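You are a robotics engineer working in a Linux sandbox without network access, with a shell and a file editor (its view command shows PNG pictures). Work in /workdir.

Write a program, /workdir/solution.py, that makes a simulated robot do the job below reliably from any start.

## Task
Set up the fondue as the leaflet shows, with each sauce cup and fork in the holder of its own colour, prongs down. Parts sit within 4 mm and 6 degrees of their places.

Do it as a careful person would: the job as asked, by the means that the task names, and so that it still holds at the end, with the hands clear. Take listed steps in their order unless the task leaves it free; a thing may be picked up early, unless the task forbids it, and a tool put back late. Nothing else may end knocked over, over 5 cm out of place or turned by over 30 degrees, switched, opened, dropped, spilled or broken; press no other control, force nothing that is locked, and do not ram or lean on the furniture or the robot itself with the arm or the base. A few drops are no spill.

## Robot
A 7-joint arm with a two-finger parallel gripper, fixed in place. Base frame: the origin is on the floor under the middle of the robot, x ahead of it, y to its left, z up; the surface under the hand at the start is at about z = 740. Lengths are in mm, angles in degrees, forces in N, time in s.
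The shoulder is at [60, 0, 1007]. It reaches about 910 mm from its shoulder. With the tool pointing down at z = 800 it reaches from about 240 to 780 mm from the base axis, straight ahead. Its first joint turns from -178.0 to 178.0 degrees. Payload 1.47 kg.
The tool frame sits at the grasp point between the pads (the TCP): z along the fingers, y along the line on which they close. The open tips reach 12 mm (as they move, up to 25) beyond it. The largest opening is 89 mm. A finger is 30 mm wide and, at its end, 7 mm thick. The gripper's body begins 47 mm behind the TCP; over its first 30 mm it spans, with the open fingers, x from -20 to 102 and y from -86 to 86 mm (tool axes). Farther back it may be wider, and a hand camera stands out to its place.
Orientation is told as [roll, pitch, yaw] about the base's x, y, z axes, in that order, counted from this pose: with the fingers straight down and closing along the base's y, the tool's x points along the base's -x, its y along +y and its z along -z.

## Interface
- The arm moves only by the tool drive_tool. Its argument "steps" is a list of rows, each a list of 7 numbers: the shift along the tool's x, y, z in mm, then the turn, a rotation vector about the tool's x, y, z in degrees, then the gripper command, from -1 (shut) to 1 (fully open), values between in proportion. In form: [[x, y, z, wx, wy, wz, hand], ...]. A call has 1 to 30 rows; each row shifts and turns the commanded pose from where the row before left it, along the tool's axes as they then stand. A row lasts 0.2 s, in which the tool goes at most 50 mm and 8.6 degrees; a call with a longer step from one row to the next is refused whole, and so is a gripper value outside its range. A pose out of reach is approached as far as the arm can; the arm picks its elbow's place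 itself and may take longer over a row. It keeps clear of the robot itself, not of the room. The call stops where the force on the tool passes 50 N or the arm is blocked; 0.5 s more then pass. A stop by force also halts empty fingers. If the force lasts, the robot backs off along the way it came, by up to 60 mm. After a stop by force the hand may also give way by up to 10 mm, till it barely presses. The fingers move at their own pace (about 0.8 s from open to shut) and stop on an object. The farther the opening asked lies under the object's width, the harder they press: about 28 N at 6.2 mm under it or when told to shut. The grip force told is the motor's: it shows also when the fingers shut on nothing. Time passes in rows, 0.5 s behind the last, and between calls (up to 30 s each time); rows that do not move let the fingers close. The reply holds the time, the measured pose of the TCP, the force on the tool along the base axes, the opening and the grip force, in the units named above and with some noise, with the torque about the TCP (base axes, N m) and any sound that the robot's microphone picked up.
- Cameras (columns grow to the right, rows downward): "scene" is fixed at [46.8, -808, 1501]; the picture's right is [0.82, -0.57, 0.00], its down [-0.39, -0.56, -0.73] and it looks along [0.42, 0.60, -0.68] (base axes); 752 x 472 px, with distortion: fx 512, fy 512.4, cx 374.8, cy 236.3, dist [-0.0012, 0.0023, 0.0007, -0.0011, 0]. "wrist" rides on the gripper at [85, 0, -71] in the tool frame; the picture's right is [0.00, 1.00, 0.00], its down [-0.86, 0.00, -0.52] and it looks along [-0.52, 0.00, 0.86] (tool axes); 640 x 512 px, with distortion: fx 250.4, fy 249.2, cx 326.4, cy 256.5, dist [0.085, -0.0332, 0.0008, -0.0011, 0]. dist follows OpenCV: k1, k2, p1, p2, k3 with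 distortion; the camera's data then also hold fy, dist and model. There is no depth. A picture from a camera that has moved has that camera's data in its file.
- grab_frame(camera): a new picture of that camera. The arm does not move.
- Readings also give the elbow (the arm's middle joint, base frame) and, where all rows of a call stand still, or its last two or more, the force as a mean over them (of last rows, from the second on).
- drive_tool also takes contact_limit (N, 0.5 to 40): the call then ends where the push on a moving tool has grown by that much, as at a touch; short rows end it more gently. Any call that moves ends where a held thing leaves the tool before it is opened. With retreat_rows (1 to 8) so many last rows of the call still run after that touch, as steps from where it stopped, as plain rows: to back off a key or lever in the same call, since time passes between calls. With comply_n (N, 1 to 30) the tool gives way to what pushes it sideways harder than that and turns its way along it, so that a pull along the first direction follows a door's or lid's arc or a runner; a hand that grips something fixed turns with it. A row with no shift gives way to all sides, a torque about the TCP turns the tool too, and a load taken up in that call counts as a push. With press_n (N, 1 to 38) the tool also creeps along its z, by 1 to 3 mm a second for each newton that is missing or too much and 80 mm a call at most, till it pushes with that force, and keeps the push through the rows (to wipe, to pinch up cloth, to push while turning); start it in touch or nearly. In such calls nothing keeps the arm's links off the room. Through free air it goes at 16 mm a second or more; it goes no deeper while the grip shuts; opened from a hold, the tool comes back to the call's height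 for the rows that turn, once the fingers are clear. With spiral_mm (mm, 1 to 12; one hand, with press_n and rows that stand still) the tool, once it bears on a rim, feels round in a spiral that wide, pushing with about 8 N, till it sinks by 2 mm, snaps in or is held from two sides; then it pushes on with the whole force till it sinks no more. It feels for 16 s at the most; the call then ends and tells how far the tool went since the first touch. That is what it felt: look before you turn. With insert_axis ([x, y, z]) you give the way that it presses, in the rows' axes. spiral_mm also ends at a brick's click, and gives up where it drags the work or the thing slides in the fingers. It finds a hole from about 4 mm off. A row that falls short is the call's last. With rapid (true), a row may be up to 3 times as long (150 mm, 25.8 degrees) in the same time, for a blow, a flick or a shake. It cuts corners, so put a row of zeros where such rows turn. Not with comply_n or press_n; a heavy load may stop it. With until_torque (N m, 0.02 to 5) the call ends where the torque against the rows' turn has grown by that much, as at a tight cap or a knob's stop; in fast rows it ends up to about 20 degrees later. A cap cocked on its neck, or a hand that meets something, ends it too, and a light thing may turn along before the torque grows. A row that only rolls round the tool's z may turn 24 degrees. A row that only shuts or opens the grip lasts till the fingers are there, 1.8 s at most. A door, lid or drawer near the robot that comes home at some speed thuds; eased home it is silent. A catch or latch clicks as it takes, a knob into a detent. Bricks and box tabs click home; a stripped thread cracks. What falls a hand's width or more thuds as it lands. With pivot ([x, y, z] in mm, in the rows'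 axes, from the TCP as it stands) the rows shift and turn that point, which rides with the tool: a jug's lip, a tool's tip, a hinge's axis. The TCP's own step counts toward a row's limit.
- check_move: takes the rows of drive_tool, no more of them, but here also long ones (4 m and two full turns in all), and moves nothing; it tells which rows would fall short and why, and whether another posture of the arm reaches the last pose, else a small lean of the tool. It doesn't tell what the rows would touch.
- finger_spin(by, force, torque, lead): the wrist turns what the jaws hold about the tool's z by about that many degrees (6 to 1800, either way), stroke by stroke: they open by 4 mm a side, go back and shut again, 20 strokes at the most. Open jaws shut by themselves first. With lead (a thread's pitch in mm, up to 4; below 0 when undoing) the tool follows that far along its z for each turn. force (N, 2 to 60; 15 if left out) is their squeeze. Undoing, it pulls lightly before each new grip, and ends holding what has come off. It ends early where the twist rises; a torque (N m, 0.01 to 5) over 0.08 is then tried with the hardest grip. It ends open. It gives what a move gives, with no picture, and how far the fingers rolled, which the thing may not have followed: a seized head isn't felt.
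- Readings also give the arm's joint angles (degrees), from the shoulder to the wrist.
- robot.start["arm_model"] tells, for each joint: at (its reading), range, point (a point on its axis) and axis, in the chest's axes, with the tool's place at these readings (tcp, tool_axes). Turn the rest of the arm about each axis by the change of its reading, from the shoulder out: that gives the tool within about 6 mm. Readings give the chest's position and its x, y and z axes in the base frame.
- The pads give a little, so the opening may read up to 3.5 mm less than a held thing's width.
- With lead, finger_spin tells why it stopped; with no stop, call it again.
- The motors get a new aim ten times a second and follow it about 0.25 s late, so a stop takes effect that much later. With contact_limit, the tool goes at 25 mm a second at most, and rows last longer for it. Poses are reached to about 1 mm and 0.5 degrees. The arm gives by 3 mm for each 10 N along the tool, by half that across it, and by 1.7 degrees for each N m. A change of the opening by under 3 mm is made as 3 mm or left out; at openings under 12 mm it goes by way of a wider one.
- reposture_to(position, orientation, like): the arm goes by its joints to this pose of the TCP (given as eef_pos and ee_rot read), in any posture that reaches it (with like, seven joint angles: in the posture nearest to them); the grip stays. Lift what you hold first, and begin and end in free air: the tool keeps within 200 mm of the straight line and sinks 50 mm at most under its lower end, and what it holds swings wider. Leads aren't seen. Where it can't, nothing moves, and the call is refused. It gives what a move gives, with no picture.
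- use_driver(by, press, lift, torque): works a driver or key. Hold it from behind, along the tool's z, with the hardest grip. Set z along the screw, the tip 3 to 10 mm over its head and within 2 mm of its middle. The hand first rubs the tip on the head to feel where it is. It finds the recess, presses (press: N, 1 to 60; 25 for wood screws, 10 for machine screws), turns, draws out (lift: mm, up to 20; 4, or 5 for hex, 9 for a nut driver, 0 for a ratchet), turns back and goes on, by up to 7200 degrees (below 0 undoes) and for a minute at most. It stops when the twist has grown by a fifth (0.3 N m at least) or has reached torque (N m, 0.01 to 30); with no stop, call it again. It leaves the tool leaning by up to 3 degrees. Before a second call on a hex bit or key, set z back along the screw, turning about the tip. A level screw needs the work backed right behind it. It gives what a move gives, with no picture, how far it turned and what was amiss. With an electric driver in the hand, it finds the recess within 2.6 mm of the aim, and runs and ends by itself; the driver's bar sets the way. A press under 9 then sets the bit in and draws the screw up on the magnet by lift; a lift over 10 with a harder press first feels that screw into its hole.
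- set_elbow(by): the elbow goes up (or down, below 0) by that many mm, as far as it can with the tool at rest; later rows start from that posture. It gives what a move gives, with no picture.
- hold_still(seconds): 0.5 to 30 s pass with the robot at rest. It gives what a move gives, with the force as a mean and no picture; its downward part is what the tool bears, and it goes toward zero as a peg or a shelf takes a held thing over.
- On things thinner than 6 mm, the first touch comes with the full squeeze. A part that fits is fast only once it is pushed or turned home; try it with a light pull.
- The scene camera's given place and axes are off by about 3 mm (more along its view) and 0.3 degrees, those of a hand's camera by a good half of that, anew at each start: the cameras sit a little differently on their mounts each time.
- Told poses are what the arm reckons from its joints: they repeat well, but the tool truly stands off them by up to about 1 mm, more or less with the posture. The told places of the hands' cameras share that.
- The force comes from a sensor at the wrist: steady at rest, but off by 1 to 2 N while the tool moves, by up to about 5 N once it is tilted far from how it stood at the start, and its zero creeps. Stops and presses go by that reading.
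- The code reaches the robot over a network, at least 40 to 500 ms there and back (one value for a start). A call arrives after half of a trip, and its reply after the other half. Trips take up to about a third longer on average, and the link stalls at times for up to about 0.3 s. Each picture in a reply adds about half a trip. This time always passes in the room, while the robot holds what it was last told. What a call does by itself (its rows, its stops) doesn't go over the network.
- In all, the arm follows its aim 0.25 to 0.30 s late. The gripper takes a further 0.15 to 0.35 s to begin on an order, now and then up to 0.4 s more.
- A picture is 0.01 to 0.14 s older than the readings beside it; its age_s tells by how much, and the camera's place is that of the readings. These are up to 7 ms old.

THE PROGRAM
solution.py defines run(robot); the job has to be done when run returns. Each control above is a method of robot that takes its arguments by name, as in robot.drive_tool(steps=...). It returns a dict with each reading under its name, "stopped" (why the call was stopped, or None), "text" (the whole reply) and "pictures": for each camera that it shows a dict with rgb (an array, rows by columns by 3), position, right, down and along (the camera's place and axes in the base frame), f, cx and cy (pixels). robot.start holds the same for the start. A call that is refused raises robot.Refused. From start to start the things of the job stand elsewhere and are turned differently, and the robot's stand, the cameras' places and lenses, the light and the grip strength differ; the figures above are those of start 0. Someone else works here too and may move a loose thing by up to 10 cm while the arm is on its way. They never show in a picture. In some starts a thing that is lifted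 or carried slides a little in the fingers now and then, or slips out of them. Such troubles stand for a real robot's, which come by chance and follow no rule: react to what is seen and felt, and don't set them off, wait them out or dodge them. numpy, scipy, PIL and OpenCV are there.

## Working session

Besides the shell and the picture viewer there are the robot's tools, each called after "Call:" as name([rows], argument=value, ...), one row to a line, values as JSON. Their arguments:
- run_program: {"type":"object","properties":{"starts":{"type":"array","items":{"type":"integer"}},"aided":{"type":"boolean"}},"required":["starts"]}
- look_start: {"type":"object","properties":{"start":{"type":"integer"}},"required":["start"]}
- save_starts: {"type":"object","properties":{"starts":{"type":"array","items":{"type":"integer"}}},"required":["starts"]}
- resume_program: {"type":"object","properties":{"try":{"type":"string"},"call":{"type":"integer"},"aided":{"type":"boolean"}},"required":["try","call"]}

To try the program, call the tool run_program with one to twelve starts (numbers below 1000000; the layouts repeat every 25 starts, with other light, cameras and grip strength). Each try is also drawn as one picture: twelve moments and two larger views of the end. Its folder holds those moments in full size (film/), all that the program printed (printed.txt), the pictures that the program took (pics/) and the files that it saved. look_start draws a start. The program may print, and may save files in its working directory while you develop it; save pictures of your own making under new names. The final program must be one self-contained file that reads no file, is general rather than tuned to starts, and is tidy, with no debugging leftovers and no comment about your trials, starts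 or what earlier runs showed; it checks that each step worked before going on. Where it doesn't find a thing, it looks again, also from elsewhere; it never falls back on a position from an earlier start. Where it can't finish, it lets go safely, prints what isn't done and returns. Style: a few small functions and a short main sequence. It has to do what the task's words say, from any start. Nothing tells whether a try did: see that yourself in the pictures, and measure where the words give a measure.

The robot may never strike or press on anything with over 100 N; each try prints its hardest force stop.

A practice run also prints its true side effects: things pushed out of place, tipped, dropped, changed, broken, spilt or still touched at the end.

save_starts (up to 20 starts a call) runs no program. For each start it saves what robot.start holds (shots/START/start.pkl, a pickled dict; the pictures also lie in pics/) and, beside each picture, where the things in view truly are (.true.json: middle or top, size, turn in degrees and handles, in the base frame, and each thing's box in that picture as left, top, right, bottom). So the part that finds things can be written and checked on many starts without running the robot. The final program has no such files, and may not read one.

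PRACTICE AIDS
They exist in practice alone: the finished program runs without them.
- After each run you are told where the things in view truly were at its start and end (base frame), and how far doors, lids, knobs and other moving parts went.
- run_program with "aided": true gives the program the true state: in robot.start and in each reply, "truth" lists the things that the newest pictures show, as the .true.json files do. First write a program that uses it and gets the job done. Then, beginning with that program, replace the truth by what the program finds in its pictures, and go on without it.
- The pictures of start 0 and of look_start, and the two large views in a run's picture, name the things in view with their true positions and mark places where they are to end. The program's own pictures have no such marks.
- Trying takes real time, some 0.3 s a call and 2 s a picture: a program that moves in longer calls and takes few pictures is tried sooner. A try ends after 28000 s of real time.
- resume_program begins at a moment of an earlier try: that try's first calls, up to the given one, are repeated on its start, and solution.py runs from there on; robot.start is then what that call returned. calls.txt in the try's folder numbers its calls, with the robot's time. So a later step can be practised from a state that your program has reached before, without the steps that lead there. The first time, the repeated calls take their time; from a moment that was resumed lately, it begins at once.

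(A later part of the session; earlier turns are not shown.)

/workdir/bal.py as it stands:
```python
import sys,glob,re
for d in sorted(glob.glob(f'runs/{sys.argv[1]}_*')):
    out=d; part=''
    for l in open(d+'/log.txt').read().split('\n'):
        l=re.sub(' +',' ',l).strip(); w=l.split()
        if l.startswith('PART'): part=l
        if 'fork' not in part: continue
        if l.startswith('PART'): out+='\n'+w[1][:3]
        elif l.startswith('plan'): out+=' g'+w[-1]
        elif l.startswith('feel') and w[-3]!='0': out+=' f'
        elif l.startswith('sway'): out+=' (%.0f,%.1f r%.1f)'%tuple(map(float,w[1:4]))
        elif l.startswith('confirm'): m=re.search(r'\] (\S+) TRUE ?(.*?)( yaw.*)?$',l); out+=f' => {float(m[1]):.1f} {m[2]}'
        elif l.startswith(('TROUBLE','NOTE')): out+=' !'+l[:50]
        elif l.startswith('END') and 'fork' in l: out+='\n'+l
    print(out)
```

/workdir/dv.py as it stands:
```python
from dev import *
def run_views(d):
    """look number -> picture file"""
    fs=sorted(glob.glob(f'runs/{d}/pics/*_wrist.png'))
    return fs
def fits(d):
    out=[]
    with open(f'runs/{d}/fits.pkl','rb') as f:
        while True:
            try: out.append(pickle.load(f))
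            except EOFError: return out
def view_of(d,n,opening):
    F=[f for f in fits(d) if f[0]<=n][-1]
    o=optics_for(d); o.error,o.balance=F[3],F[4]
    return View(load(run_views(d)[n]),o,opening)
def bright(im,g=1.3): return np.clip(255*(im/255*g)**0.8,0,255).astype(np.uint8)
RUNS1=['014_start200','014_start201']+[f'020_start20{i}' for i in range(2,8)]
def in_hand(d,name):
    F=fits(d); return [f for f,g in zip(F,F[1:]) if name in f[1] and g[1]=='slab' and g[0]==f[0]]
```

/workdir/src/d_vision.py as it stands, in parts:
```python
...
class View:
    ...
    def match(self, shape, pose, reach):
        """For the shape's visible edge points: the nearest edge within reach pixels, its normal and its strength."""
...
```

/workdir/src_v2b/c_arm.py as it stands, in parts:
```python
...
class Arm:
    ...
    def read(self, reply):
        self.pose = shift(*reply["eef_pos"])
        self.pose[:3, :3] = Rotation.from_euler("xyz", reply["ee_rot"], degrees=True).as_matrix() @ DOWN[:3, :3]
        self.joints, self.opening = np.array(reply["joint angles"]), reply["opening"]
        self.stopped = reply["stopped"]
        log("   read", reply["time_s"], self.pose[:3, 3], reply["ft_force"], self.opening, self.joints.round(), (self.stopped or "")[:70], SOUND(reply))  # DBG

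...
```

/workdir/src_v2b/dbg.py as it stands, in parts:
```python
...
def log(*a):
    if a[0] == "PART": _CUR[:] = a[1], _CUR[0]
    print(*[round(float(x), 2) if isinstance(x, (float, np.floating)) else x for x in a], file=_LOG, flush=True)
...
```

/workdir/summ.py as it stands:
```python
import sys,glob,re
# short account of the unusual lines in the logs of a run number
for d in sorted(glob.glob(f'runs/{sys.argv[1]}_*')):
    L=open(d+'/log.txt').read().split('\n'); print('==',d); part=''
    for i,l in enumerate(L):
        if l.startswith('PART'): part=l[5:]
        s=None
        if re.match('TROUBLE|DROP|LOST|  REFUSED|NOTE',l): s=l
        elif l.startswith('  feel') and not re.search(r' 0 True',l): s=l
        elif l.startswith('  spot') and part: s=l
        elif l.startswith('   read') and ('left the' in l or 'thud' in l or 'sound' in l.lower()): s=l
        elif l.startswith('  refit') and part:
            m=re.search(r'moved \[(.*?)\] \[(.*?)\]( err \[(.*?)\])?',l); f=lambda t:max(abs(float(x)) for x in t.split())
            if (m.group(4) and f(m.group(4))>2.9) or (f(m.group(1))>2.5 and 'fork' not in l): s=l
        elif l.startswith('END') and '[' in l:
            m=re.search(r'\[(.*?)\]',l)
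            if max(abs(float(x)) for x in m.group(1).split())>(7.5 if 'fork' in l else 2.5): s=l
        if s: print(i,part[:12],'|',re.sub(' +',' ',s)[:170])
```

Call:
run_program(starts=[217,218,219,220,221,223], aided=true)

```text
start 217: the program ran to its end; ended at 754 s after 353 calls; force stops 0; side effects: none; picture: runs/037_start217/film.png
truly, at the start (base frame, mm): soapstone fondue slab middle [350.0, 363.0, 784.0], turned -42.0 degrees; burner cup middle [249.0, 577.0, 749.0], turned 149.0 degrees; fuel tin middle [342.0, 664.0, 756.0], turned 20.0 degrees; burner crown middle [307.0, 777.0, 748.0], turned -91.0 degrees; iron leg middle [644.0, 327.0, 798.0], turned -23.0 degrees; iron leg middle [690.0, 307.0, 798.0], turned -23.0 degrees; iron leg middle [737.0, 288.0, 798.0], turned -23.0 degrees; pot ring middle [-19.0, 623.0, 748.0], turned -50.0 degrees; fondue pot middle [120.0, 511.0, 777.0], turned 43.0 degrees; splash guard middle [127.0, 772.0, 756.0], turned -136.0 degrees; green sauce cup middle [430.0, 132.0, 758.0], turned -21.0 degrees; red sauce cup middle [749.0, 66.0, 758.0], turned 163.0 degrees; blue sauce cup middle [515.0, 28.0, 758.0], turned -58.0 degrees; yellow sauce cup middle [668.0, 5.0, 758.0], turned -47.0 degrees; blue fondue fork middle [542.0, 127.0, 762.0], turned 48.0 degrees; yellow fondue fork middle [570.0, 158.0, 762.0], turned 48.0 degrees
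truly, at the end (base frame, mm): soapstone fondue slab middle [350.0, 363.0, 784.0], turned -42.0 degrees; burner cup middle [349.0, 364.0, 767.0], turned 145.0 degrees; burner crown middle [349.0, 364.0, 789.0], turned -148.0 degrees; iron leg middle [369.0, 302.0, 810.0], turned -11.0 degrees; iron leg middle [286.0, 377.0, 810.0], turned 16.0 degrees; iron leg middle [394.0, 411.0, 810.0], turned -58.0 degrees; pot ring middle [353.0, 354.0, 857.0], turned -162.0 degrees; fondue pot middle [350.0, 365.0, 896.0], turned -43.0 degrees; splash guard middle [350.0, 364.0, 944.0], turned -162.0 degrees; red sauce cup middle [238.0, 358.0, 776.0], turned -144.0 degrees; blue sauce cup middle [344.0, 475.0, 776.0], turned -26.0 degrees; yellow sauce cup middle [355.0, 253.0, 776.0], turned -22.0 degrees; blue fondue fork middle [410.0, 474.0, 868.0], turned -30.0 degrees; yellow fondue fork middle [427.0, 261.0, 868.0], turned 110.0 degrees; red fondue fork middle [246.0, 431.0, 868.0], turned 2.0 degrees; green fondue fork middle [455.0, 431.0, 868.0], turned 124.0 degrees
iron leg: the iron leg has to be laid down and taken anew
iron leg: the iron leg has to be laid down and taken anew
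The fondue is set up.

start 218: the program ran to its end; ended at 864 s after 414 calls; force stops 0; side effects: none; picture: runs/037_start218/film.png
truly, at the start (base frame, mm): soapstone fondue slab middle [478.0, -97.0, 784.0], turned -91.0 degrees; burner cup middle [625.0, 115.0, 749.0], turned 136.0 degrees; fuel tin middle [708.0, 207.0, 756.0], turned -112.0 degrees; burner crown middle [534.0, 136.0, 748.0], turned -88.0 degrees; iron leg middle [666.0, -302.0, 798.0], turned -85.0 degrees; iron leg middle [671.0, -352.0, 798.0], turned -85.0 degrees; iron leg middle [675.0, -402.0, 798.0], turned -85.0 degrees; pot ring middle [400.0, 390.0, 748.0], turned -52.0 degrees; fondue pot middle [394.0, 181.0, 777.0], turned 170.0 degrees; splash guard middle [576.0, 339.0, 756.0], turned -93.0 degrees; green sauce cup middle [341.0, -291.0, 758.0], turned -101.0 degrees; red sauce cup middle [339.0, -376.0, 758.0], turned -118.0 degrees; blue sauce cup middle [304.0, -516.0, 758.0], turned -80.0 degrees; yellow sauce cup middle [368.0, -613.0, 758.0], turned -121.0 degrees; blue fondue fork middle [444.0, -430.0, 762.0], turned 6.0 degrees; yellow fondue fork middle [486.0, -426.0, 762.0], turned 6.0 degrees
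truly, at the end (base frame, mm): soapstone fondue slab middle [478.0, -97.0, 784.0], turned -91.0 degrees; burner cup middle [477.0, -97.0, 767.0], turned 120.0 degrees; burner crown middle [478.0, -97.0, 789.0], turned -110.0 degrees; iron leg middle [446.0, -41.0, 811.0], turned -14.0 degrees; iron leg middle [543.0, -99.0, 811.0], turned -107.0 degrees; pot ring middle [488.0, -97.0, 858.0], turned -91.0 degrees; fondue pot middle [477.0, -97.0, 897.0], turned 89.0 degrees; splash guard middle [477.0, -97.0, 945.0], turned -139.0 degrees; red sauce cup middle [401.0, -17.0, 776.0], turned -63.0 degrees; blue sauce cup middle [558.0, -20.0, 776.0], turned -37.0 degrees; yellow sauce cup middle [399.0, -174.0, 776.0], turned -90.0 degrees; blue fondue fork middle [601.0, -66.0, 868.0], turned -79.0 degrees; yellow fondue fork middle [453.0, -221.0, 868.0], turned 77.0 degrees; red fondue fork middle [457.0, 27.0, 868.0], turned -45.0 degrees; green fondue fork middle [598.0, -131.0, 868.0], turned 74.0 degrees; leaflet middle [843.0, -83.0, 873.0], turned -94.0 degrees
iron leg: the iron leg has to be laid down and taken anew
The fondue is set up.

start 219: the program ran to its end; ended at 762 s after 397 calls; force stops 0; side effects: none; picture: runs/037_start219/film.png
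truly, at the start (base frame, mm): soapstone fondue slab middle [498.0, -89.0, 784.0], turned -92.0 degrees; burner cup middle [647.0, 121.0, 749.0], turned -90.0 degrees; fuel tin middle [758.0, 208.0, 756.0], turned -35.0 degrees; burner crown middle [538.0, 141.0, 748.0], turned -120.0 degrees; iron leg middle [652.0, -310.0, 798.0], turned -77.0 degrees; iron leg middle [664.0, -358.0, 798.0], turned -77.0 degrees; iron leg middle [675.0, -407.0, 798.0], turned -77.0 degrees; pot ring middle [387.0, 351.0, 748.0], turned 52.0 degrees; fondue pot middle [385.0, 151.0, 777.0], turned -1.0 degrees; splash guard middle [610.0, 382.0, 756.0], turned -136.0 degrees; green sauce cup middle [351.0, -292.0, 758.0], turned -94.0 degrees; red sauce cup middle [326.0, -410.0, 758.0], turned 110.0 degrees; blue sauce cup middle [324.0, -540.0, 758.0], turned 21.0 degrees; yellow sauce cup middle [531.0, -651.0, 758.0], turned 84.0 degrees; blue fondue fork middle [434.0, -418.0, 762.0], turned -7.0 degrees; yellow fondue fork middle [475.0, -423.0, 762.0], turned -7.0 degrees
truly, at the end (base frame, mm): soapstone fondue slab middle [498.0, -89.0, 784.0], turned -92.0 degrees; iron leg middle [563.0, -91.0, 810.0], turned -37.0 degrees; pot ring middle [493.0, -80.0, 858.0], turned 28.0 degrees; fondue pot middle [498.0, -90.0, 896.0], turned -92.0 degrees; splash guard middle [498.0, -90.0, 944.0], turned 170.0 degrees; green sauce cup middle [573.0, -170.0, 776.0], turned -46.0 degrees; red sauce cup middle [421.0, -9.0, 776.0], turned 160.0 degrees; blue sauce cup middle [578.0, -13.0, 776.0], turned 56.0 degrees; yellow sauce cup middle [416.0, -165.0, 776.0], turned 134.0 degrees; blue fondue fork middle [618.0, -63.0, 868.0], turned -79.0 degrees; yellow fondue fork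 middle [474.0, -214.0, 868.0], turned 73.0 degrees; red fondue fork middle [479.0, 36.0, 868.0], turned -45.0 degrees; green fondue fork middle [619.0, -122.0, 868.0], turned 72.0 degrees; leaflet middle [860.0, -81.0, 873.0], turned -85.0 degrees; leg block middle [663.0, -359.0, 753.0], turned -77.0 degrees
iron leg: the iron leg has to be laid down and taken anew
The fondue is set up.

start 220: the program ran to its end; ended at 571 s after 232 calls; force stops 0; side effects: none; picture: runs/037_start220/film.png
truly, at the start (base frame, mm): soapstone fondue slab middle [494.0, 62.0, 784.0], turned -91.0 degrees; burner cup middle [624.0, 263.0, 749.0], turned -73.0 degrees; fuel tin middle [594.0, 381.0, 756.0], turned -178.0 degrees; burner crown middle [534.0, 294.0, 748.0], turned 138.0 degrees; iron leg middle [639.0, -167.0, 798.0], turned -80.0 degrees; iron leg middle [648.0, -216.0, 798.0], turned -80.0 degrees; iron leg middle [656.0, -265.0, 798.0], turned -80.0 degrees; pot ring middle [462.0, 519.0, 748.0], turned 49.0 degrees; fondue pot middle [384.0, 328.0, 777.0], turned 8.0 degrees; splash guard middle [722.0, 501.0, 756.0], turned -133.0 degrees; green sauce cup middle [329.0, -180.0, 758.0], turned -72.0 degrees; red sauce cup middle [328.0, -279.0, 758.0], turned 54.0 degrees; blue sauce cup middle [367.0, -489.0, 758.0], turned -118.0 degrees; yellow sauce cup middle [488.0, -441.0, 758.0], turned 180.0 degrees; blue fondue fork middle [447.0, -230.0, 762.0], turned -6.0 degrees; yellow fondue fork middle [489.0, -235.0, 762.0], turned -6.0 degrees
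truly, at the end (base frame, mm): soapstone fondue slab middle [494.0, 62.0, 784.0], turned -91.0 degrees; burner cup middle [494.0, 62.0, 767.0], turned -99.0 degrees; fuel tin middle [493.0, 63.0, 778.0], turned 165.0 degrees; burner crown middle [494.0, 63.0, 789.0], turned 112.0 degrees; iron leg middle [639.0, -167.0, 798.0], turned -80.0 degrees; iron leg middle [648.0, -216.0, 798.0], turned -80.0 degrees; iron leg middle [559.0, 60.0, 810.0], turned -7.0 degrees; pot ring middle [462.0, 519.0, 748.0], turned 49.0 degrees; fondue pot middle [384.0, 328.0, 777.0], turned 8.0 degrees; splash guard middle [722.0, 501.0, 756.0], turned -133.0 degrees; green sauce cup middle [571.0, -18.0, 776.0], turned -28.0 degrees; red sauce cup middle [417.0, 142.0, 776.0], turned 114.0 degrees; blue sauce cup middle [575.0, 139.0, 776.0], turned -77.0 degrees; yellow sauce cup middle [413.0, -15.0, 776.0], turned -149.0 degrees; red fondue fork middle [530.0, -239.0, 762.0], turned -6.0 degrees; green fondue fork middle [573.0, -244.0, 762.0], turned 174.0 degrees
iron leg: there is no room to grip the iron leg
Stopped: the arm was stopped on its way.
Not done: iron leg, iron leg, iron leg, pot ring, fondue pot, splash guard, blue fondue fork, yellow fondue fork, red fondue fork, green fondue fork

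start 221: the program ran to its end; ended at 909 s after 492 calls; force stops 0; side effects: none; picture: runs/037_start221/film.png
truly, at the start (base frame, mm): soapstone fondue slab middle [481.0, -140.0, 784.0], turned -89.0 degrees; burner cup middle [625.0, 73.0, 749.0], turned -72.0 degrees; fuel tin middle [574.0, 222.0, 756.0], turned -165.0 degrees; burner crown middle [534.0, 106.0, 748.0], turned -48.0 degrees; iron leg middle [634.0, -338.0, 798.0], turned -74.0 degrees; iron leg middle [648.0, -386.0, 798.0], turned -74.0 degrees; iron leg middle [661.0, -434.0, 798.0], turned -74.0 degrees; pot ring middle [398.0, 257.0, 748.0], turned 179.0 degrees; fondue pot middle [392.0, 111.0, 777.0], turned -1.0 degrees; splash guard middle [747.0, 293.0, 756.0], turned 66.0 degrees; green sauce cup middle [360.0, -345.0, 758.0], turned -85.0 degrees; red sauce cup middle [335.0, -429.0, 758.0], turned 142.0 degrees; blue sauce cup middle [355.0, -518.0, 758.0], turned -80.0 degrees; yellow sauce cup middle [341.0, -668.0, 758.0], turned -50.0 degrees; blue fondue fork middle [426.0, -471.0, 762.0], turned -1.0 degrees; yellow fondue fork middle [468.0, -471.0, 762.0], turned -1.0 degrees
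truly, at the end (base frame, mm): soapstone fondue slab middle [481.0, -140.0, 784.0], turned -89.0 degrees; pot ring middle [473.0, -150.0, 858.0], turned 152.0 degrees; fondue pot middle [478.0, -141.0, 897.0], turned -89.0 degrees; splash guard middle [479.0, -141.0, 945.0], turned 29.0 degrees; green sauce cup middle [562.0, -216.0, 776.0], turned -31.0 degrees; blue sauce cup middle [558.0, -60.0, 776.0], turned -61.0 degrees; yellow sauce cup middle [404.0, -221.0, 776.0], turned -19.0 degrees; blue fondue fork middle [601.0, -105.0, 868.0], turned -74.0 degrees; yellow fondue fork middle [462.0, -265.0, 868.0], turned 78.0 degrees; red fondue fork middle [455.0, -17.0, 868.0], turned -43.0 degrees; green fondue fork middle [603.0, -170.0, 868.0], turned 46.0 degrees; leaflet middle [813.0, -144.0, 873.0], turned -89.0 degrees; leg block middle [648.0, -385.0, 753.0], turned -75.0 degrees
iron leg: the iron leg has to be laid down and taken anew
green fondue fork: there is no free way for the arm
The fondue is set up.

start 223: the program ran to its end; ended at 894 s after 442 calls; force stops 0; side effects: none; picture: runs/037_start223/film.png
truly, at the start (base frame, mm): soapstone fondue slab middle [439.0, -84.0, 784.0], turned -89.0 degrees; burner cup middle [715.0, 191.0, 749.0], turned 87.0 degrees; fuel tin middle [614.0, 149.0, 756.0], turned -26.0 degrees; burner crown middle [647.0, 46.0, 748.0], turned -121.0 degrees; iron leg middle [642.0, -293.0, 798.0], turned -82.0 degrees; iron leg middle [649.0, -343.0, 798.0], turned -82.0 degrees; iron leg middle [656.0, -392.0, 798.0], turned -82.0 degrees; pot ring middle [406.0, 411.0, 748.0], turned -85.0 degrees; fondue pot middle [415.0, 182.0, 777.0], turned 88.0 degrees; splash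 guard middle [700.0, 331.0, 756.0], turned -43.0 degrees; green sauce cup middle [386.0, -282.0, 758.0], turned -84.0 degrees; red sauce cup middle [386.0, -461.0, 758.0], turned 92.0 degrees; blue sauce cup middle [308.0, -458.0, 758.0], turned 102.0 degrees; yellow sauce cup middle [574.0, -609.0, 758.0], turned -4.0 degrees; blue fondue fork middle [457.0, -375.0, 762.0], turned 0.0 degrees; yellow fondue fork middle [499.0, -375.0, 762.0], turned 0.0 degrees
truly, at the end (base frame, mm): soapstone fondue slab middle [439.0, -84.0, 784.0], turned -89.0 degrees; burner cup middle [438.0, -84.0, 767.0], turned 70.0 degrees; fuel tin middle [438.0, -84.0, 778.0], turned -51.0 degrees; burner crown middle [438.0, -84.0, 789.0], turned -145.0 degrees; iron leg middle [505.0, -82.0, 811.0], turned -33.0 degrees; iron leg middle [407.0, -29.0, 811.0], turned -108.0 degrees; pot ring middle [451.0, -83.0, 858.0], turned -88.0 degrees; fondue pot middle [441.0, -83.0, 897.0], turned -89.0 degrees; splash guard middle [441.0, -83.0, 945.0], turned -80.0 degrees; green sauce cup middle [519.0, -161.0, 776.0], turned 30.0 degrees; red sauce cup middle [358.0, -8.0, 776.0], turned 114.0 degrees; blue sauce cup middle [515.0, -4.0, 776.0], turned 117.0 degrees; yellow sauce cup middle [361.0, -164.0, 776.0], turned 16.0 degrees; blue fondue fork middle [559.0, -50.0, 868.0], turned -78.0 degrees; yellow fondue fork middle [419.0, -209.0, 868.0], turned 79.0 degrees; red fondue fork middle [416.0, 37.0, 868.0], turned -43.0 degrees
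yellow sauce cup: the yellow sauce cup does not go into its seat
iron leg: the iron leg has to be laid down and taken anew
The fondue is set up.
```

```bash
cd /workdir && python3 summ.py 037 | grep -v "NOTE unwind" | grep -v "iron leg.*refit\|refit iron" | cut -c1-150 | head -150; python3 bal.py 037 | grep -v ^END | cut -c1-330
```

```text
== runs/037_start217
328 iron leg | TROUBLE the iron leg has to be laid down and taken anew
358 iron leg |  spot iron leg 3 170 [0.22, 0.44, 0.32] err [-0.4 0.7 0.5] tilt 89.7/90
413 iron leg | TROUBLE the iron leg has to be laid down and taken anew
443 iron leg |  spot iron leg 3 170 [0.21, 0.46, 0.34] err [-0.7 0.6 -0.1] tilt 89.7/90
479 iron leg |  feel iron leg 1 True 22.87
486 iron leg |  feel iron leg 2 True 0.37
== runs/037_start218
314 iron leg | TROUBLE the iron leg has to be laid down and taken anew
344 iron leg |  spot iron leg 3 170 [0.16, 0.39, 0.28] err [-0.3 0.5 -1.1] tilt 89.8/90
== runs/037_start219
348 iron leg | TROUBLE the iron leg has to be laid down and taken anew
380 iron leg |  spot iron leg 3 170 [0.16, 0.42, 0.3] err [ 0.4 0.3 -1.2] tilt 89.6/90
417 iron leg |  feel iron leg 1 True 20.0
424 iron leg |  feel iron leg 2 True 20.0
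431 iron leg |  feel iron leg 3 True 20.3
442 iron leg |  feel iron leg 4 True 20.64
452 iron leg |  feel iron leg 5 True 19.74
459 iron leg |  feel iron leg 6 True 20.04
466 iron leg |  feel iron leg 7 True 20.24
477 iron leg |  feel iron leg 8 True 22.93
487 iron leg |  feel iron leg 9 True 21.92
494 iron leg |  feel iron leg 10 True -0.08
567 pot ring | NOTE doubt pot ring
584 pot ring |  spot pot ring 3 170 [0.07, 0.28, 0.21] err [ 0.3 -0.5 0.9] tilt 1.3/0
600 pot ring |  spot pot ring 3 80 [0.08, 0.28, 0.27] err [ 0.2 -0.1 -0.3] tilt 0.4/0
620 fondue pot |  refit fondue pot 0.23 moved [-2. -0.5 -5.8] [0.2 2. 0.8] err [-0.6 0.2 0.2] tilt 2.1/2
== runs/037_start220
201 yellow sauce |  feel yellow sauce cup 1 True 3.32
208 yellow sauce |  feel yellow sauce cup 2 True 5.22
215 yellow sauce |  feel yellow sauce cup 3 True 5.42
225 yellow sauce |  feel yellow sauce cup 4 True 0.68
314 green sauce  |  read 279.5 [ 412.6 -180.2 826.2] [0.2, 0.1, -0.1] 0.8 [ -7. -0. -20. 143. 0. 37. -15.] stopped in row 8: the held thing left the t
316 green sauce  | TROUBLE the arm was stopped on its way
336 green sauce  |  spot green sauce cup 3 170 [0.57, 0.49, 0.0] err [-0.2 -0.1 0. ] tilt 0.0/0
401 iron leg | NOTE doubt iron leg
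418 iron leg |  spot iron leg 3 170 [0.24, 0.18, 0.18] err [ -0.2 0.9 -11.5] tilt 180.0/0
434 iron leg |  spot iron leg 3 80 [0.23, 0.09, 0.2] err [ -0.1 0.7 -11.5] tilt 180.0/0
455 iron leg |  spot iron leg 7 800 [0.25, 0.37, 0.2] err [-104.4 -332.7 70.5] tilt 133.5/0
471 iron leg |  spot iron leg 3 80 [0.06, 0.14, 0.0] err [-162.2 -169.4 85.3] tilt 68.3/0
506 iron leg |  spot iron leg 13 800 [0.22, 0.25, 0.18] err [-102.8 484.1 -65.2] tilt 103.2/0
524 iron leg |  spot iron leg 3 80 [0.12, 0.26, 0.0] err [-125.3 432.8 -65.6] tilt 90.2/0
526 iron leg | TROUBLE there is no room to grip the iron leg
543 iron leg |  spot iron leg 3 170 [0.15, 0.23, 0.24] err [-125.1 433.8 -65.6] tilt 90.5/0
559 iron leg |  spot iron leg 3 80 [0.15, 0.21, 0.23] err [-125. 433.5 -67.9] tilt 89.9/0
580 iron leg |  spot iron leg 7 800 [0.23, 0.28, 0.26] err [-128.4 450.6 -63.1] tilt 83.0/0
608 iron leg | END iron leg [ 96.5 -59.5 -0.5] tilt 0 yaw -6
609 iron leg | END iron leg [98.6 53.1 -0.5] tilt 0 yaw -6
610 iron leg | END pot ring [ -24. 449.5 -109.7] tilt 0 yaw 50
611 iron leg | END fondue pot [-109.9 265.4 -120. ] tilt 0 yaw 9
612 iron leg | END splash guard [ 228.1 438.4 -188. ] tilt 0 yaw -132
613 iron leg | END blue fondue fork [-169.2 -322.9 -106. ] tilt 90 yaw -5
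614 iron leg | END yellow fondue fork [ 19.2 -173.9 -106. ] tilt 90 yaw -5
== runs/037_start221
390 iron leg | TROUBLE the iron leg has to be laid down and taken anew
420 iron leg |  spot iron leg 3 170 [0.11, 0.22, 0.32] err [ 0. 0.2 -0.4] tilt 88.9/90
436 iron leg |  spot iron leg 3 80 [0.09, 0.41, 0.31] err [ 0.5 -0. -0.2] tilt 89.9/90
476 iron leg |  feel iron leg 1 True 0.08
504 pot ring |  refit pot ring 0.25 moved [-1.3 -0.1 -4.3] [-1.1 -0.3 0.9] err [ 0.7 -0.4 0.3] tilt 0.8/1
534 fondue pot |  read 454.9 [377.3 -10.6 915.1] [-0.2, -0.4, -0.1] 0.0 [-44. -34. 40. 150. 25. 60. 7.] stopped in row 9: the held thing left the tool
536 fondue pot | TROUBLE the arm was stopped on its way
556 fondue pot |  spot fondue pot 3 170 [0.54, 0.62, 0.0] err [-0. 1.4 -0.9] tilt 5.2/6
578 fondue pot |  refit fondue pot 0.25 moved [ 2.1 -0.1 -3. ] [-0.6 -1.8 -1.4] err [ 0.4 -0. 0.3] tilt 1.8/2
1017 green fondue | TROUBLE there is no free way for the arm
1034 green fondue |  spot green fondue fork 3 170 [0.66, 0.58, 0.58] 
1097 green fondue | END iron leg [-2.6 -0.5 0.5] tilt 3 yaw -16
1099 green fondue | END pot ring [-3.5 -0.8 0.3] tilt 0 yaw 151
1100 green fondue | END fondue pot [-3.4 -1. 0. ] tilt 0 yaw -90
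== runs/037_start223
187 yellow sauce |  refit yellow sauce cup 0.38 moved [ 3.1 -0.3 1. ] [-1. -2.6 -0.7] err [ 0.1 -0.4 1.6] tilt 2.3/0
203 yellow sauce |  feel yellow sauce cup 1 True 3.2
210 yellow sauce |  feel yellow sauce cup 2 True 6.0
217 yellow sauce |  feel yellow sauce cup 3 True 4.9
227 yellow sauce |  feel yellow sauce cup 4 True 6.34
237 yellow sauce |  feel yellow sauce cup 5 True 6.39
244 yellow sauce |  feel yellow sauce cup 6 True 3.39
251 yellow sauce |  feel yellow sauce cup 7 True 3.69
261 yellow sauce |  feel yellow sauce cup 8 True 6.55
271 yellow sauce |  feel yellow sauce cup 9 True 6.44
278 yellow sauce |  feel yellow sauce cup 10 True 7.24
285 yellow sauce |  feel yellow sauce cup 11 True 5.94
295 yellow sauce |  feel yellow sauce cup 12 True 5.25
305 yellow sauce |  feel yellow sauce cup 13 True 6.36
312 yellow sauce |  feel yellow sauce cup 14 True 7.26
319 yellow sauce |  feel yellow sauce cup 15 True 6.26
329 yellow sauce |  feel yellow sauce cup 16 True 7.12
332 yellow sauce | TROUBLE the yellow sauce cup does not go into its seat
366 yellow sauce |  spot yellow sauce cup 3 170 [0.73, 0.66, 0.65] err [-0.9 -0. 0. ] tilt 0.0/0
569 iron leg | TROUBLE the iron leg has to be laid down and taken anew
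599 iron leg |  spot iron leg 3 170 [0.11, 0.62, 0.48] err [-0.9 0.3 -0.7] tilt 90.1/90
1047 green fondue | END iron leg [ 2.9 -0.7 0.5] tilt 2 yaw -109
1049 green fondue | END pot ring [2.7 0.5 0.3] tilt 0 yaw -89
1050 green fondue | END fondue pot [ 3.2 0.9 -0. ] tilt 0 yaw -90
1051 green fondue | END splash guard [3.2 0.9 1. ] tilt 0 yaw -81
runs/037_start217
blu g[0] (-2,-0.1 r0.1) => 1.8 [ 3.1 -1.9 0. ] tilt 1
yel g[0] (-5,2.4 r0.2) (-11,2.3 r0.3) (-11,0.2 r0.1) (4,1.6 r0.1) => 1.9 [ 1. -3.2 0. ] tilt 2
red g[0] (6,-3.0 r0.1) (4,-3.6 r0.0) (0,-0.5 r0.3) => 1.5 
gre g[0] (3,-0.6 r0.1) => 0.3 
runs/037_start218
blu g[0] (3,-0.9 r0.2) => 0.2 [ 2.5 -0.3 0. ] tilt 0
yel g[0] (3,-3.8 r-0.3) (12,2.7 r-0.1) (3,2.7 r-0.0) (-3,2.9 r-0.0) (-5,-2.6 r-0.4) (-7,-2.8 r-0.6) (3,1.5 r-0.5) => 0.6 [-0.4 -1.9 0. ] tilt 0
red g[1] (9,-2.9 r-0.4) (-7,-4.0 r-0.5) (-9,-2.1 r-0.0) (2,-2.8 r-0.4) (-8,-1.7 r-0.2) (-10,-3.3 r-0.3) (8,0.2 r-0.4) (-9,-2.8 r-0.5) (-6,-4.0 r-0.6) (-5,0.2 r-0.2) (6,1.7 r-0.2) (2,-4.2 r-0.5) (3,-3.0 r-0.0) (5,3.4 r0.1) (11,-2.9 r0.0) => 0.7 
gre !NOTE unwind [130. 24.8 -89. 142.7 -65.6 78.6 137.9 g[1] (1,-0.5 r0.2) => 0.3 
runs/037_start219
blu g[0] (-3,1.9 r-0.1) => 1.8 [-1.8 -2.9 -0. ] tilt 2
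yel g[0] (-3,-3.3 r-0.3) (2,0.8 r-0.3) => 0.1 [ 1.9 -1.1 -0. ] tilt 0
red !NOTE unwind [-124. 72.6 91.8 115.2 2.6 66.7 -90.1] g[0] (10,2.4 r0.2) (13,-0.8 r-0.0) (13,2.4 r0.4) (-2,3.2 r0.2) (-9,2.6 r0.1) (1,0.4 r0.2) => 0.3 
gre g[1] (13,-3.9 r-0.0) (14,3.8 r-0.0) (0,2.8 r-0.1) (4,-3.3 r-0.0) (-1,-0.5 r-0.1) => 1.6 
runs/037_start220
runs/037_start221
blu g[0] (6,-2.7 r-0.3) (3,0.1 r-0.3) => 0.3 [-1.3 -0.6 0. ] tilt 0
yel g[1] (2,3.7 r0.3) (3,3.5 r-0.1) (0,4.2 r-0.1) (5,3.6 r-0.1) (-5,0.5 r-0.2) (-5,-1.7 r-0.1) (-7,0.8 r-0.1) (-7,3.9 r-0.1) (-7,-2.0 r-0.3) (-10,-0.2 r-0.2) (-9,-1.0 r-0.3) (-6,-0.1 r-0.1) (-11,0.5 r-0.1) (8,3.6 r-0.2) (0,0.7 r-0.2) => 1.0 [-0.5 -0.5 0. ] tilt 1
red g[1] (11,2.8 r0.1) (12,-2.4 r-0.0) (-2,3.9 r0.0) (3,3.7 r0.1) (-5,0.9 r0.1) (-6,-1.3 r-0.2) (-9,-2.6 r-0.3) (-1,4.1 r-0.0) (-8,-1.2 r-0.5) (4,-2.2 r-0.2) (-8,3.6 r-0.2) (1,1.2 r-0.4) => 0.4 
gre g[1] !NOTE unwind [ 77.6 -6.8 -37.1 149.9 -85.7 99.2 144 !TROUBLE there is no free way for the arm
gre g[9] (-3,2.8 r-0.1) (1,0.1 r-0.0) => 0.4 
runs/037_start223
blu g[0] (-7,-1.5 r-0.1) (-0,0.1 r-0.1) => 0.7 [ 1.2 -1.4 -0. ] tilt 1
yel g[0] (-3,2.8 r0.1) (-9,-1.9 r-0.1) (-1,-3.2 r-0.2) (1,2.8 r0.2) (-9,2.9 r0.2) (0,0.5 r0.1) => 0.4 [ 0.4 -0.6 -0. ] tilt 0
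red g[0] (-4,3.0 r0.1) (6,-2.6 r0.1) (-4,-1.7 r-0.2) => 1.9 
gre g[1] (3,3.1 r0.2) (5,2.9 r0.0) (-4,-0.0 r0.2) => 2.5 
```

```bash
cd /workdir && sed -n 580,600p runs/037_start220/log.txt | cut -c1-210; for d in runs/02[0-4]_start2* runs/037*; do echo -n "$(basename $d): "; grep -E "confirm (pot ring|fondue pot|splash)|END (splash|fondue pot)" $d/log.txt | sed -E 's/.*(ring|pot|guard).*TRUE \[([^]]*)\].*/\1 \2;/; s/END.*(pot|guard) \[([^]]*)\].*/E\1 \2;/' | tr -s ' ' | tr '\n' ' '; echo; done
```

```text
  look 70
  spot iron leg 7 800 [0.23, 0.28, 0.26] err [-128.4  450.6  -63.1] tilt 83.0/0
  predict [ 94.  32. -52.  98.  45.  64. -94.]
  route 37 top 1020.11 [388.1 490.1 907. ] [625.2  51.6 248.2   0.   15. ]
   read 558.7 [408.2 358.9 930.5] [0.9, 0.2, 0.4] 88.5 [ 148.   -9. -104.  124.    5.   45.  -57.]  
   off 30 [-2.5 -0.4  0.2] [-0.1  0.1  0.3]
   read 560.9 [385.1 490.1 907.4] [0.4, 0.2, 0.6] 88.5 [ 176.  -49. -106.   99.  -40.   61.  -42.]  
   off 7 [-3.  -0.   0.4] [-0.2 -0.  -0.1]
  look 71
  predict [ 181.  -33. -119.  109.  -45.   43.   34.]
  route 15 top 907.25 [411.5 487.6 903.8] [638.   49.8 180.    0.   18. ]
   read 565.1 [410.2 487.4 904.2] [1.1, -0.3, 0.0] 88.5 [ 176.  -40. -110.  108.  -54.   49.   39.]  
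   off 15 [-1.3 -0.2  0.4] [-0.   0.3  0.3]
  look 72
  predict [ 188.  -43. -114.   95.  -56.   75.  108.]
  route 17 top 907.04 [419.  465.4 907. ] [626.2  48.  111.8   0.   15. ]
   read 568.5 [389.8 471.9 905.3] [1.1, -0.7, -0.1] 88.5 [175. -62. -89. 106. -80.  83.  91.]  
   off 17 [-29.2   6.5  -1.7] [ 0.4 -2.4 30.7]
   read 570.1 [389.4 471.7 985.5] [1.2, -0.6, -0.3] 88.5 [175. -54. -85.  99. -71.  87.  86.]  
   off 4 [-0.4 -0.2  0.2] [-0.1 -0.   0.1]
  look 73
020_start202: ring -0.2 0.9 0.3; pot -2.3 0.7 0. ; guard -1.3 0.7 1. ; Epot -2.3 0.7 0. ; Eguard -2.3 0.7 1. ; 
020_start203: ring 1.9 -1. 0.1; pot -0.3 0.9 -0.2; guard -0.6 -0.4 0.4; Epot 1.7 0.4 -0.2; Eguard 1.7 -0.6 0.8; 
020_start204: ring 0.1 -0.2 1. ; pot -1. -0.3 0.7; guard -1. -0.3 1.7; Epot -0.3 -0.1 0.1; Eguard -0.3 -1.1 1.1; 
020_start205: ring -0.6 0.5 -0.1; pot -2.2 1.6 -1.4; guard -1.2 1.6 -0.4; Epot -2.2 1.6 -1.4; Eguard -1.2 1.6 -0.4; 
020_start206: ring -0. -0.3 -1.1; pot 0.2 0.1 -1.4; guard 1.2 0.1 -0.4; Epot 0.2 0.1 -1.4; Eguard 1.2 0.1 -0.4; 
020_start207: ring 0.5 0.4 0.6; pot 0.1 -1.1 -0.7; guard 0.1 -1.1 0.3; Epot -0.9 -0.1 -0.7; Eguard -0.9 -0.1 0.3; 
021_start208: 
021_start209: ring -0.2 -0.4 0.3; pot -0.7 -0.4 -0. ; guard -0.7 -0.4 1. ; Epot 0.3 -2.4 -0. ; Eguard 0.3 -1.4 1. ; 
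022_start208: ring -0.4 0.4 0.3; pot 0.1 -0.9 -0. ; guard 1.1 0.1 1. ; Epot 0.1 -0.9 -0. ; Eguard 0.1 -0.9 1. ; 
022_start209: ring -0.2 -0.5 0.3; pot 0.3 -0.5 -0. ; guard 1.3 -0.5 1. ; Epot 0.3 -1.5 -0. ; Eguard 0.3 -0.5 1. ; 
022_start210: ring -0.3 -0.9 0.3; pot -0.6 0.2 0. ; guard -1.6 0.2 1. ; Epot -1.6 1.2 0. ; Eguard -2.6 1.2 1. ; 
022_start211: ring 1.8 -0.3 0.3; pot 1.7 -0.4 -0. ; guard 1.7 -0.4 1. ; Epot 0.7 -0.4 -0. ; Eguard 1.7 -0.4 1. ; 
023_start212: ring 0.1 0.2 -0.7; pot -1.4 -0.2 -1. ; guard -0.4 -1.2 0. ; Epot -1.4 -0.2 -1. ; Eguard -0.4 -1.2 0. ; 
023_start213: ring 1. 0.1 0.3; pot -0.2 0. -0. ; guard 0.8 -1. 1. ; Epot -1.2 0. -0. ; Eguard -0.2 0. 1. ; 
024_start214: ring 11.3 -9. -43.7; ring 11.5 -8. -43.7; ring 11.5 -9. -43.7; ring 11.8 -7.2 -43.7; ring 13.1 -10.9 -44.7; Epot -122.9 139. -97. ; Eguard -32.9 11. -132. ; 
024_start215: ring -0.5 -2.5 -16.7; Epot -103.3 12.7 -74. ; Eguard 52.7 74.7 -144. ; 
037_start217: ring -0.3 0.1 -0.7; pot 1. 1.1 0. ; guard 1. 0.1 0. ; Epot 1. 1.1 -1. ; Eguard 1. 0.1 0. ; 
037_start218: ring 0.2 0.6 0.3; pot -0.3 -0.6 0. ; guard -0.3 -0.6 1. ; Epot -0.3 -0.6 0. ; Eguard -0.3 -0.6 1. ; 
037_start219: ring -0.2 0.2 0.3; pot -0.3 -0.6 -1. ; guard -0.3 -0.6 -0. ; Epot 0.7 -0.6 -1. ; Eguard 0.7 -0.6 -0. ; 
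037_start220: Epot -109.9 265.4 -120. ; Eguard 228.1 438.4 -188. ; 
037_start221: ring 0.7 0.1 0.3; pot -0.4 -0. 0. ; guard 0.6 -0. 1. ; Epot -3.4 -1. 0. ; Eguard -2.4 -1. 1. ; 
037_start223: ring -0.3 -0.3 0.3; pot 1.2 -0.1 -0. ; guard 1.2 -0.1 1. ; Epot 3.2 0.9 -0. ; Eguard 3.2 0.9 1. ; 
```

```bash
cd /workdir && sed -n 170,235p runs/037_start223/log.txt | grep -v "  off\|predict" | cut -c1-170 | tr -s ' '; cat feel.py
```

```text
 route 25 top 1130.0 [ 570.6 -605.8 819.1] [832.2 -46.7 179. 0. 35. ]
 read 166.9 [ 570.8 -605.9 819.8] [-2.9, 0.7, -0.9] 76.8 [-41. 57. -12. 72. 26. 19. -19.] 
 look 18
 refit yellow sauce cup 0.45 moved [-0.7 -0.1 0.4] [0. 0. 0.] err [-1.8 0.5 0.4] tilt 0.0/0
 read 168.1 [ 569.7 -606.2 819.3] [-2.8, 0.3, -0.9] 76.8 [-41. 56. -12. 72. 26. 18. -20.] 
 read 170.3 [ 569.4 -605.7 782.9] [-2.8, 0.2, -1.2] 76.8 [-42. 60. -10. 71. 27. 16. -20.] 
 read 172.4 [ 569.8 -605.6 783.1] [-2.8, 0.5, -0.9] 55.9 [-42. 60. -10. 70. 27. 16. -20.] 
 route 31 top 862.15 [ 357.2 -164. 830.3] [393.1 -24.7 205.6 -0.1 35.1]
 read 179.7 [ 357.2 -164. 832.3] [-1.4, 1.3, -1.6] 55.9 [ -66. -23. 37. 167. 92. 30. -112.] 
 read 180.6 [ 357.5 -164.4 832.5] [-1.5, 1.3, -1.7] 55.9 [ -66. -23. 37. 167. 92. 30. -112.] 
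 look 19
 refit yellow sauce cup 0.38 moved [ 3.1 -0.3 1. ] [-1. -2.6 -0.7] err [ 0.1 -0.4 1.6] tilt 2.3/0
 refit slab 0.36 moved [-0.3 0.1 0.1] [0. 0. 0.] err [-1.5 0.2 0.1] tilt 0.0/0
 read 182.2 [ 355.8 -165. 832.5] [-1.6, 1.2, -1.4] 55.9 [ -66. -23. 37. 166. 86. 30. -107.] 
 read 185.3 [ 357.3 -164. 804.3] [-0.2, 0.4, -1.2] 55.9 [ -67. -14. 38. 164. 97. 24. -120.] stopped in row 12: the force on the tool changed by as much as was
 feel yellow sauce cup 0 True 4.25
 read 186.3 [ 355.5 -163.6 811.1] [-1.5, 1.3, -1.6] 55.9 [ -66. -16. 38. 165. 93. 26. -115.] 
 look 20
 refit yellow sauce cup 0.38 moved [ 0. -0.2 0.1] [-0.4 -0.1 -0.1] err [-0.4 -0.3 2.1] tilt 0.3/3
 refit slab 0.28 moved [-0.2 0.1 -0. ] [0. 0. 0.] err [-1.4 0.2 -0. ] tilt 0.0/0
 read 188.1 [ 357.5 -164.5 811.3] [-1.4, 1.4, -1.7] 55.9 [ -67. -16. 38. 164. 93. 26. -116.] 
 read 189.7 [ 357.9 -165.3 803. ] [-1.2, 1.3, -0.1] 55.9 [ -67. -13. 37. 164. 96. 25. -120.] stopped in row 5: the force on the tool changed by as much as was 
 feel yellow sauce cup 1 True 3.2
 read 190.6 [ 356.9 -165. 810. ] [-1.5, 1.4, -1.7] 55.9 [ -67. -15. 37. 164. 93. 26. -116.] 
 read 191.5 [ 354.3 -164.2 809.7] [-1.4, 1.2, -1.3] 55.9 [ -66. -16. 37. 165. 93. 26. -116.] 
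 read 192.9 [ 355. -164.5 805.8] [-1.4, 1.3, -1.4] 55.9 [ -66. -14. 37. 164. 95. 25. -118.] stopped in row 4: the force on the tool changed by as much as was 
 feel yellow sauce cup 2 True 6.0
 read 193.8 [ 353.7 -164.1 812.7] [-1.3, 1.4, -1.5] 55.9 [ -66. -17. 37. 165. 92. 26. -115.] 
 read 194.7 [ 356.7 -163.3 813.1] [-1.3, 1.2, -1.6] 55.9 [ -66. -16. 36. 165. 92. 27. -114.] 
 read 196.4 [ 357.8 -163.6 804.7] [-1.3, 0.5, -0.8] 55.9 [ -66. -13. 37. 164. 95. 25. -118.] stopped in row 6: the force on the tool changed by as much as was 
 feel yellow sauce cup 3 True 4.9
 read 197.5 [ 356. -162.4 810.8] [-1.5, 1.6, -1.6] 55.9 [ -66. -16. 36. 165. 93. 26. -115.] 
 look 21
 refit yellow sauce cup 0.39 moved [-0.9 0. 0.1] [0.1 2.1 0.6] err [-0.2 -0.1 2.1] tilt 2.1/5
 refit slab 0.27 moved [-0.1 -0. 0. ] [0. 0. 0.] err [-1.3 0.1 0. ] tilt 0.0/0
 read 199.2 [ 354.6 -166.3 811.4] [-1.3, 1.3, -1.4] 55.9 [ -66. -16. 35. 165. 97. 27. -120.] 
 read 200.6 [ 354.9 -165.8 805.9] [-1.6, 1.6, -1.4] 55.9 [ -66. -14. 36. 165. 99. 26. -123.] stopped in row 4: the force on the tool changed by as much as was 
 feel yellow sauce cup 4 True 6.34
 read 201.6 [ 353.9 -166.4 812.5] [-1.9, 1.3, -1.6] 55.9 [ -66. -16. 35. 165. 97. 27. -120.] 
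 look 22
 refit yellow sauce cup 0.38 moved [-0.2 -0.1 -0.1] [-0.2 0.4 0.1] err [ 0. -0.1 1.5] tilt 0.9/4
 refit slab 0.27 moved [-0.4 0.1 -0.2] [0. 0. 0.] err [-1.6 0.2 -0.2] tilt 0.0/0
 read 203.4 [ 354.4 -162.8 813.6] [-1.7, 1.2, -1.5] 55.9 [ -65. -17. 35. 166. 97. 28. -119.] 
import sys,glob,re,numpy as np,collections
R=collections.defaultdict(lambda:([],[]))
for d in sorted(sum((glob.glob(f'runs/{a}_*') for a in sys.argv[1:]),[])):
    L=[l for l in open(d+'/log.txt').read().split('\n') if l.startswith(('  feel','  confirm','PART'))]
    for l,nx in zip(L,L[1:]):
        m=re.match(r'  feel (.*) (\d+) (True|False) (.*)',l)
        if m:
            n=m.group(1); n=n if 'burner' in n else n.split()[-1]
            R[n][nx.startswith('  feel')].append(round(float(m.group(4).strip('[]').split()[-1]),1))
for k,(a,b) in R.items(): print(k,len(a),'last: mean %.1f sd %.1f'%(np.mean(a),np.std(a)),sorted(a)[:1],sorted(a)[-5:],'| earlier',sorted(b))
```

```bash
cd /workdir && python3 feel.py 022 023 037 | cut -c1-260; cat > inh2.py <<'E'
import sys,glob,re,numpy as np,collections
R=collections.defaultdict(list); f=lambda t:np.array([float(x) for x in t.split()])
for d in sorted(sum((glob.glob(f'runs/{a}_*') for a in sys.argv[1:]),[])):
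    L=open(d+'/log.txt').read().split('\n'); fresh=False
    for l,nx in zip(L,L[1:]):
        if l.startswith('PART'): fresh=True
        m=re.match(r'  refit (.*) (\S+) moved \[(.*?)\] \[(.*?)\] err \[(.*?)\] tilt (\S+)/(\S+)',l)
        if m and nx.startswith('  refit slab') and fresh:
            fresh=False; n=m[1] if 'burner' in m[1] else m[1].split()[-1]
            s=re.match(r'  refit slab (\S+) moved \[(.*?)\] \[(.*?)\]( err \[(.*?)\])?',nx)
            R[n].append(np.r_[f(m[3]),f(m[5]),float(m[6])-float(m[7]),float(m[7]),float(m[2]),float(s[1]),f(s[2])[:2]])
np.set_printoptions(precision=1,suppress=True,linewidth=200)
for k,v in R.items():
    v=np.array(v); print(k,len(v),'moved rms',np.sqrt((v[:,:3]**2).mean(0)),'err mean',v[:,3:6].mean(0),'sd',v[:,3:6].std(0),'tilt err %.1f true %.1f'%(np.sqrt((v[:,6]**2).mean()),v[:,7].mean()),'score %.2f min %.2f slab %.2f <.08: %d'%(v[:,8].mean(),v[:,8].min(),v[:,9].mean(),(v[:,9]<=.08).sum()),'slabmove',v[:,10:].std(0))
E
python3 inh2.py 022 023 037; cat mkrestore.py | head -40
```

```text
burner cup 12 last: mean 0.7 sd 0.8 [-0.4] [1.3, 1.4, 1.5, 1.7, 1.9] | earlier [2.0, 2.1, 2.2, 2.3, 3.0, 3.2]
tin 12 last: mean 0.1 sd 0.5 [-0.8] [0.2, 0.6, 0.7, 0.7, 1.1] | earlier []
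burner crown 12 last: mean 0.7 sd 0.5 [0.1] [0.7, 0.7, 0.8, 0.9, 2.2] | earlier []
cup 49 last: mean 0.6 sd 1.1 [-0.7] [1.5, 1.7, 1.8, 2.1, 7.1] | earlier [2.3, 2.5, 2.5, 2.6, 3.1, 3.2, 3.3, 3.4, 3.6, 3.7, 4.2, 4.5, 4.8, 4.9, 5.0, 5.2, 5.2, 5.4, 5.9, 6.0, 6.3, 6.3, 6.4, 6.4, 6.4, 6.5, 7.2, 7.3]
leg 34 last: mean -0.0 sd 0.9 [-1.4] [0.8, 0.8, 1.9, 2.1, 2.2] | earlier [18.1, 18.2, 18.7, 19.1, 19.2, 19.5, 19.6, 19.7, 19.9, 20.0, 20.0, 20.0, 20.2, 20.3, 20.6, 21.4, 21.9, 22.9, 22.9]
ring 11 last: mean 0.2 sd 0.4 [-0.8] [0.3, 0.3, 0.3, 0.7, 0.8] | earlier []
pot 11 last: mean -0.4 sd 0.5 [-1.1] [-0.6, -0.3, 0.1, 0.2, 0.4] | earlier []
guard 11 last: mean 0.8 sd 0.4 [0.2] [1.0, 1.1, 1.1, 1.3, 1.4] | earlier [4.6, 5.5]
fork 45 last: mean 0.3 sd 0.6 [-0.8] [1.1, 1.2, 1.2, 1.4, 1.4] | earlier [69.5]
burner cup 12 moved rms [0.6 0.6 0.3] err mean [-0.2  0.2 -0.2] sd [0.6 0.5 0.5] tilt err 0.4 true 0.0 score 0.23 min 0.18 slab 0.23 <.08: 0 slabmove [0.3 0.3]
tin 12 moved rms [0.8 0.7 0.5] err mean [0.1 0.  0.5] sd [0.6 0.4 0.7] tilt err 1.0 true 0.0 score 0.30 min 0.24 slab 0.28 <.08: 0 slabmove [0.2 0.2]
burner crown 12 moved rms [0.7 0.4 0.5] err mean [0.2 0.1 0.2] sd [0.5 0.3 0.6] tilt err 0.5 true 0.0 score 0.45 min 0.39 slab 0.29 <.08: 0 slabmove [0.3 0.2]
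cup 49 moved rms [0.8 0.6 0.8] err mean [-0.1  0.1  0.5] sd [0.6 0.5 0.5] tilt err 0.7 true 0.1 score 0.19 min 0.10 slab 0.15 <.08: 6 slabmove [0.4 0.3]
leg 34 moved rms [0.4 0.3 0.8] err mean [-0.4 -0.1 -0.2] sd [1.  0.7 1. ] tilt err 1.0 true 0.1 score 0.17 min 0.05 slab 0.15 <.08: 4 slabmove [0.4 0.4]
ring 11 moved rms [1.  0.5 0.5] err mean [ 0.1  0.  -0.1] sd [0.8 0.3 0.4] tilt err 0.4 true 0.6 score 0.20 min 0.12 slab 0.17 <.08: 0 slabmove [0.2 0.2]
pot 11 moved rms [1.1 1.2 1.9] err mean [-0.2  0.   0.1] sd [0.5 0.5 0.4] tilt err 0.3 true 1.5 score 0.22 min 0.16 slab 0.12 <.08: 1 slabmove [0.3 0.3]
guard 11 moved rms [0.7 0.7 0.4] err mean [-0.3  0.2  0.2] sd [0.6 0.4 0.5] tilt err 0.6 true 0.0 score 0.26 min 0.17 slab 0.13 <.08: 0 slabmove [0.3 0.3]
fork 22 moved rms [0.8 1.  0.7] err mean [-0.4  0.1 -0.1] sd [0.8 1.1 0.4] tilt err 0.4 true 0.1 score 0.30 min 0.17 slab 0.08 <.08: 15 slabmove [0.5 0.8]
# writes restore.py: a Bench as it stood in a run, for resumed experiments
import sys
from dv import *
d=sys.argv[1]; n=int(d.split('start')[1])
S=pickle.load(open(f'shots/{n}/start.pkl','rb'))
F=fits(d)
keep={k:S[k] for k in ('arm_model','chest position','eef_pos','ee_rot','joint angles','opening','stopped','time_s','ft_force')}
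keep['pictures']={'wrist':{k:list(map(float,S['pictures']['wrist'][k])) for k in ('position','right','down','along')}}
slabs=[f[2] for f in F if f[1]=='slab'][1:]
slab=np.median(slabs,0); slab=shift(*slab[:2,3],740)@turn(z=bearing(slab[:3,0]))
first_={}
for f in F: first_.setdefault(f[1],f[2])
out=f'''

def restore(robot, seated=99):
    class R: start = {keep!r}
    b = Bench(R); b.robot = b.arm.robot = robot; b.arm.read(robot.start); b.arm.aim = b.arm.pose
    b.optics.error = np.array({F[-1][3].tolist()}); b.optics.balance = np.array({F[-1][4].tolist()})
    b.slab.pose = np.array({slab.tolist()})
    first_ = { {k:v.tolist() for k,v in first_.items()}!r}
    for t in b.others: t.pose = np.array(first_[t.name]) if t.name in first_ else None
    for i, p in enumerate(b.parts):
        p.pose = np.array(first_[p.name])
        if p.mount is not None: p.berth = put(p.pose, p.mount)
        if i < seated: p.pose, p.seated = b.slab.pose @ p.seat, True
    return b
'''
open('restore.py','w').write(out)
```

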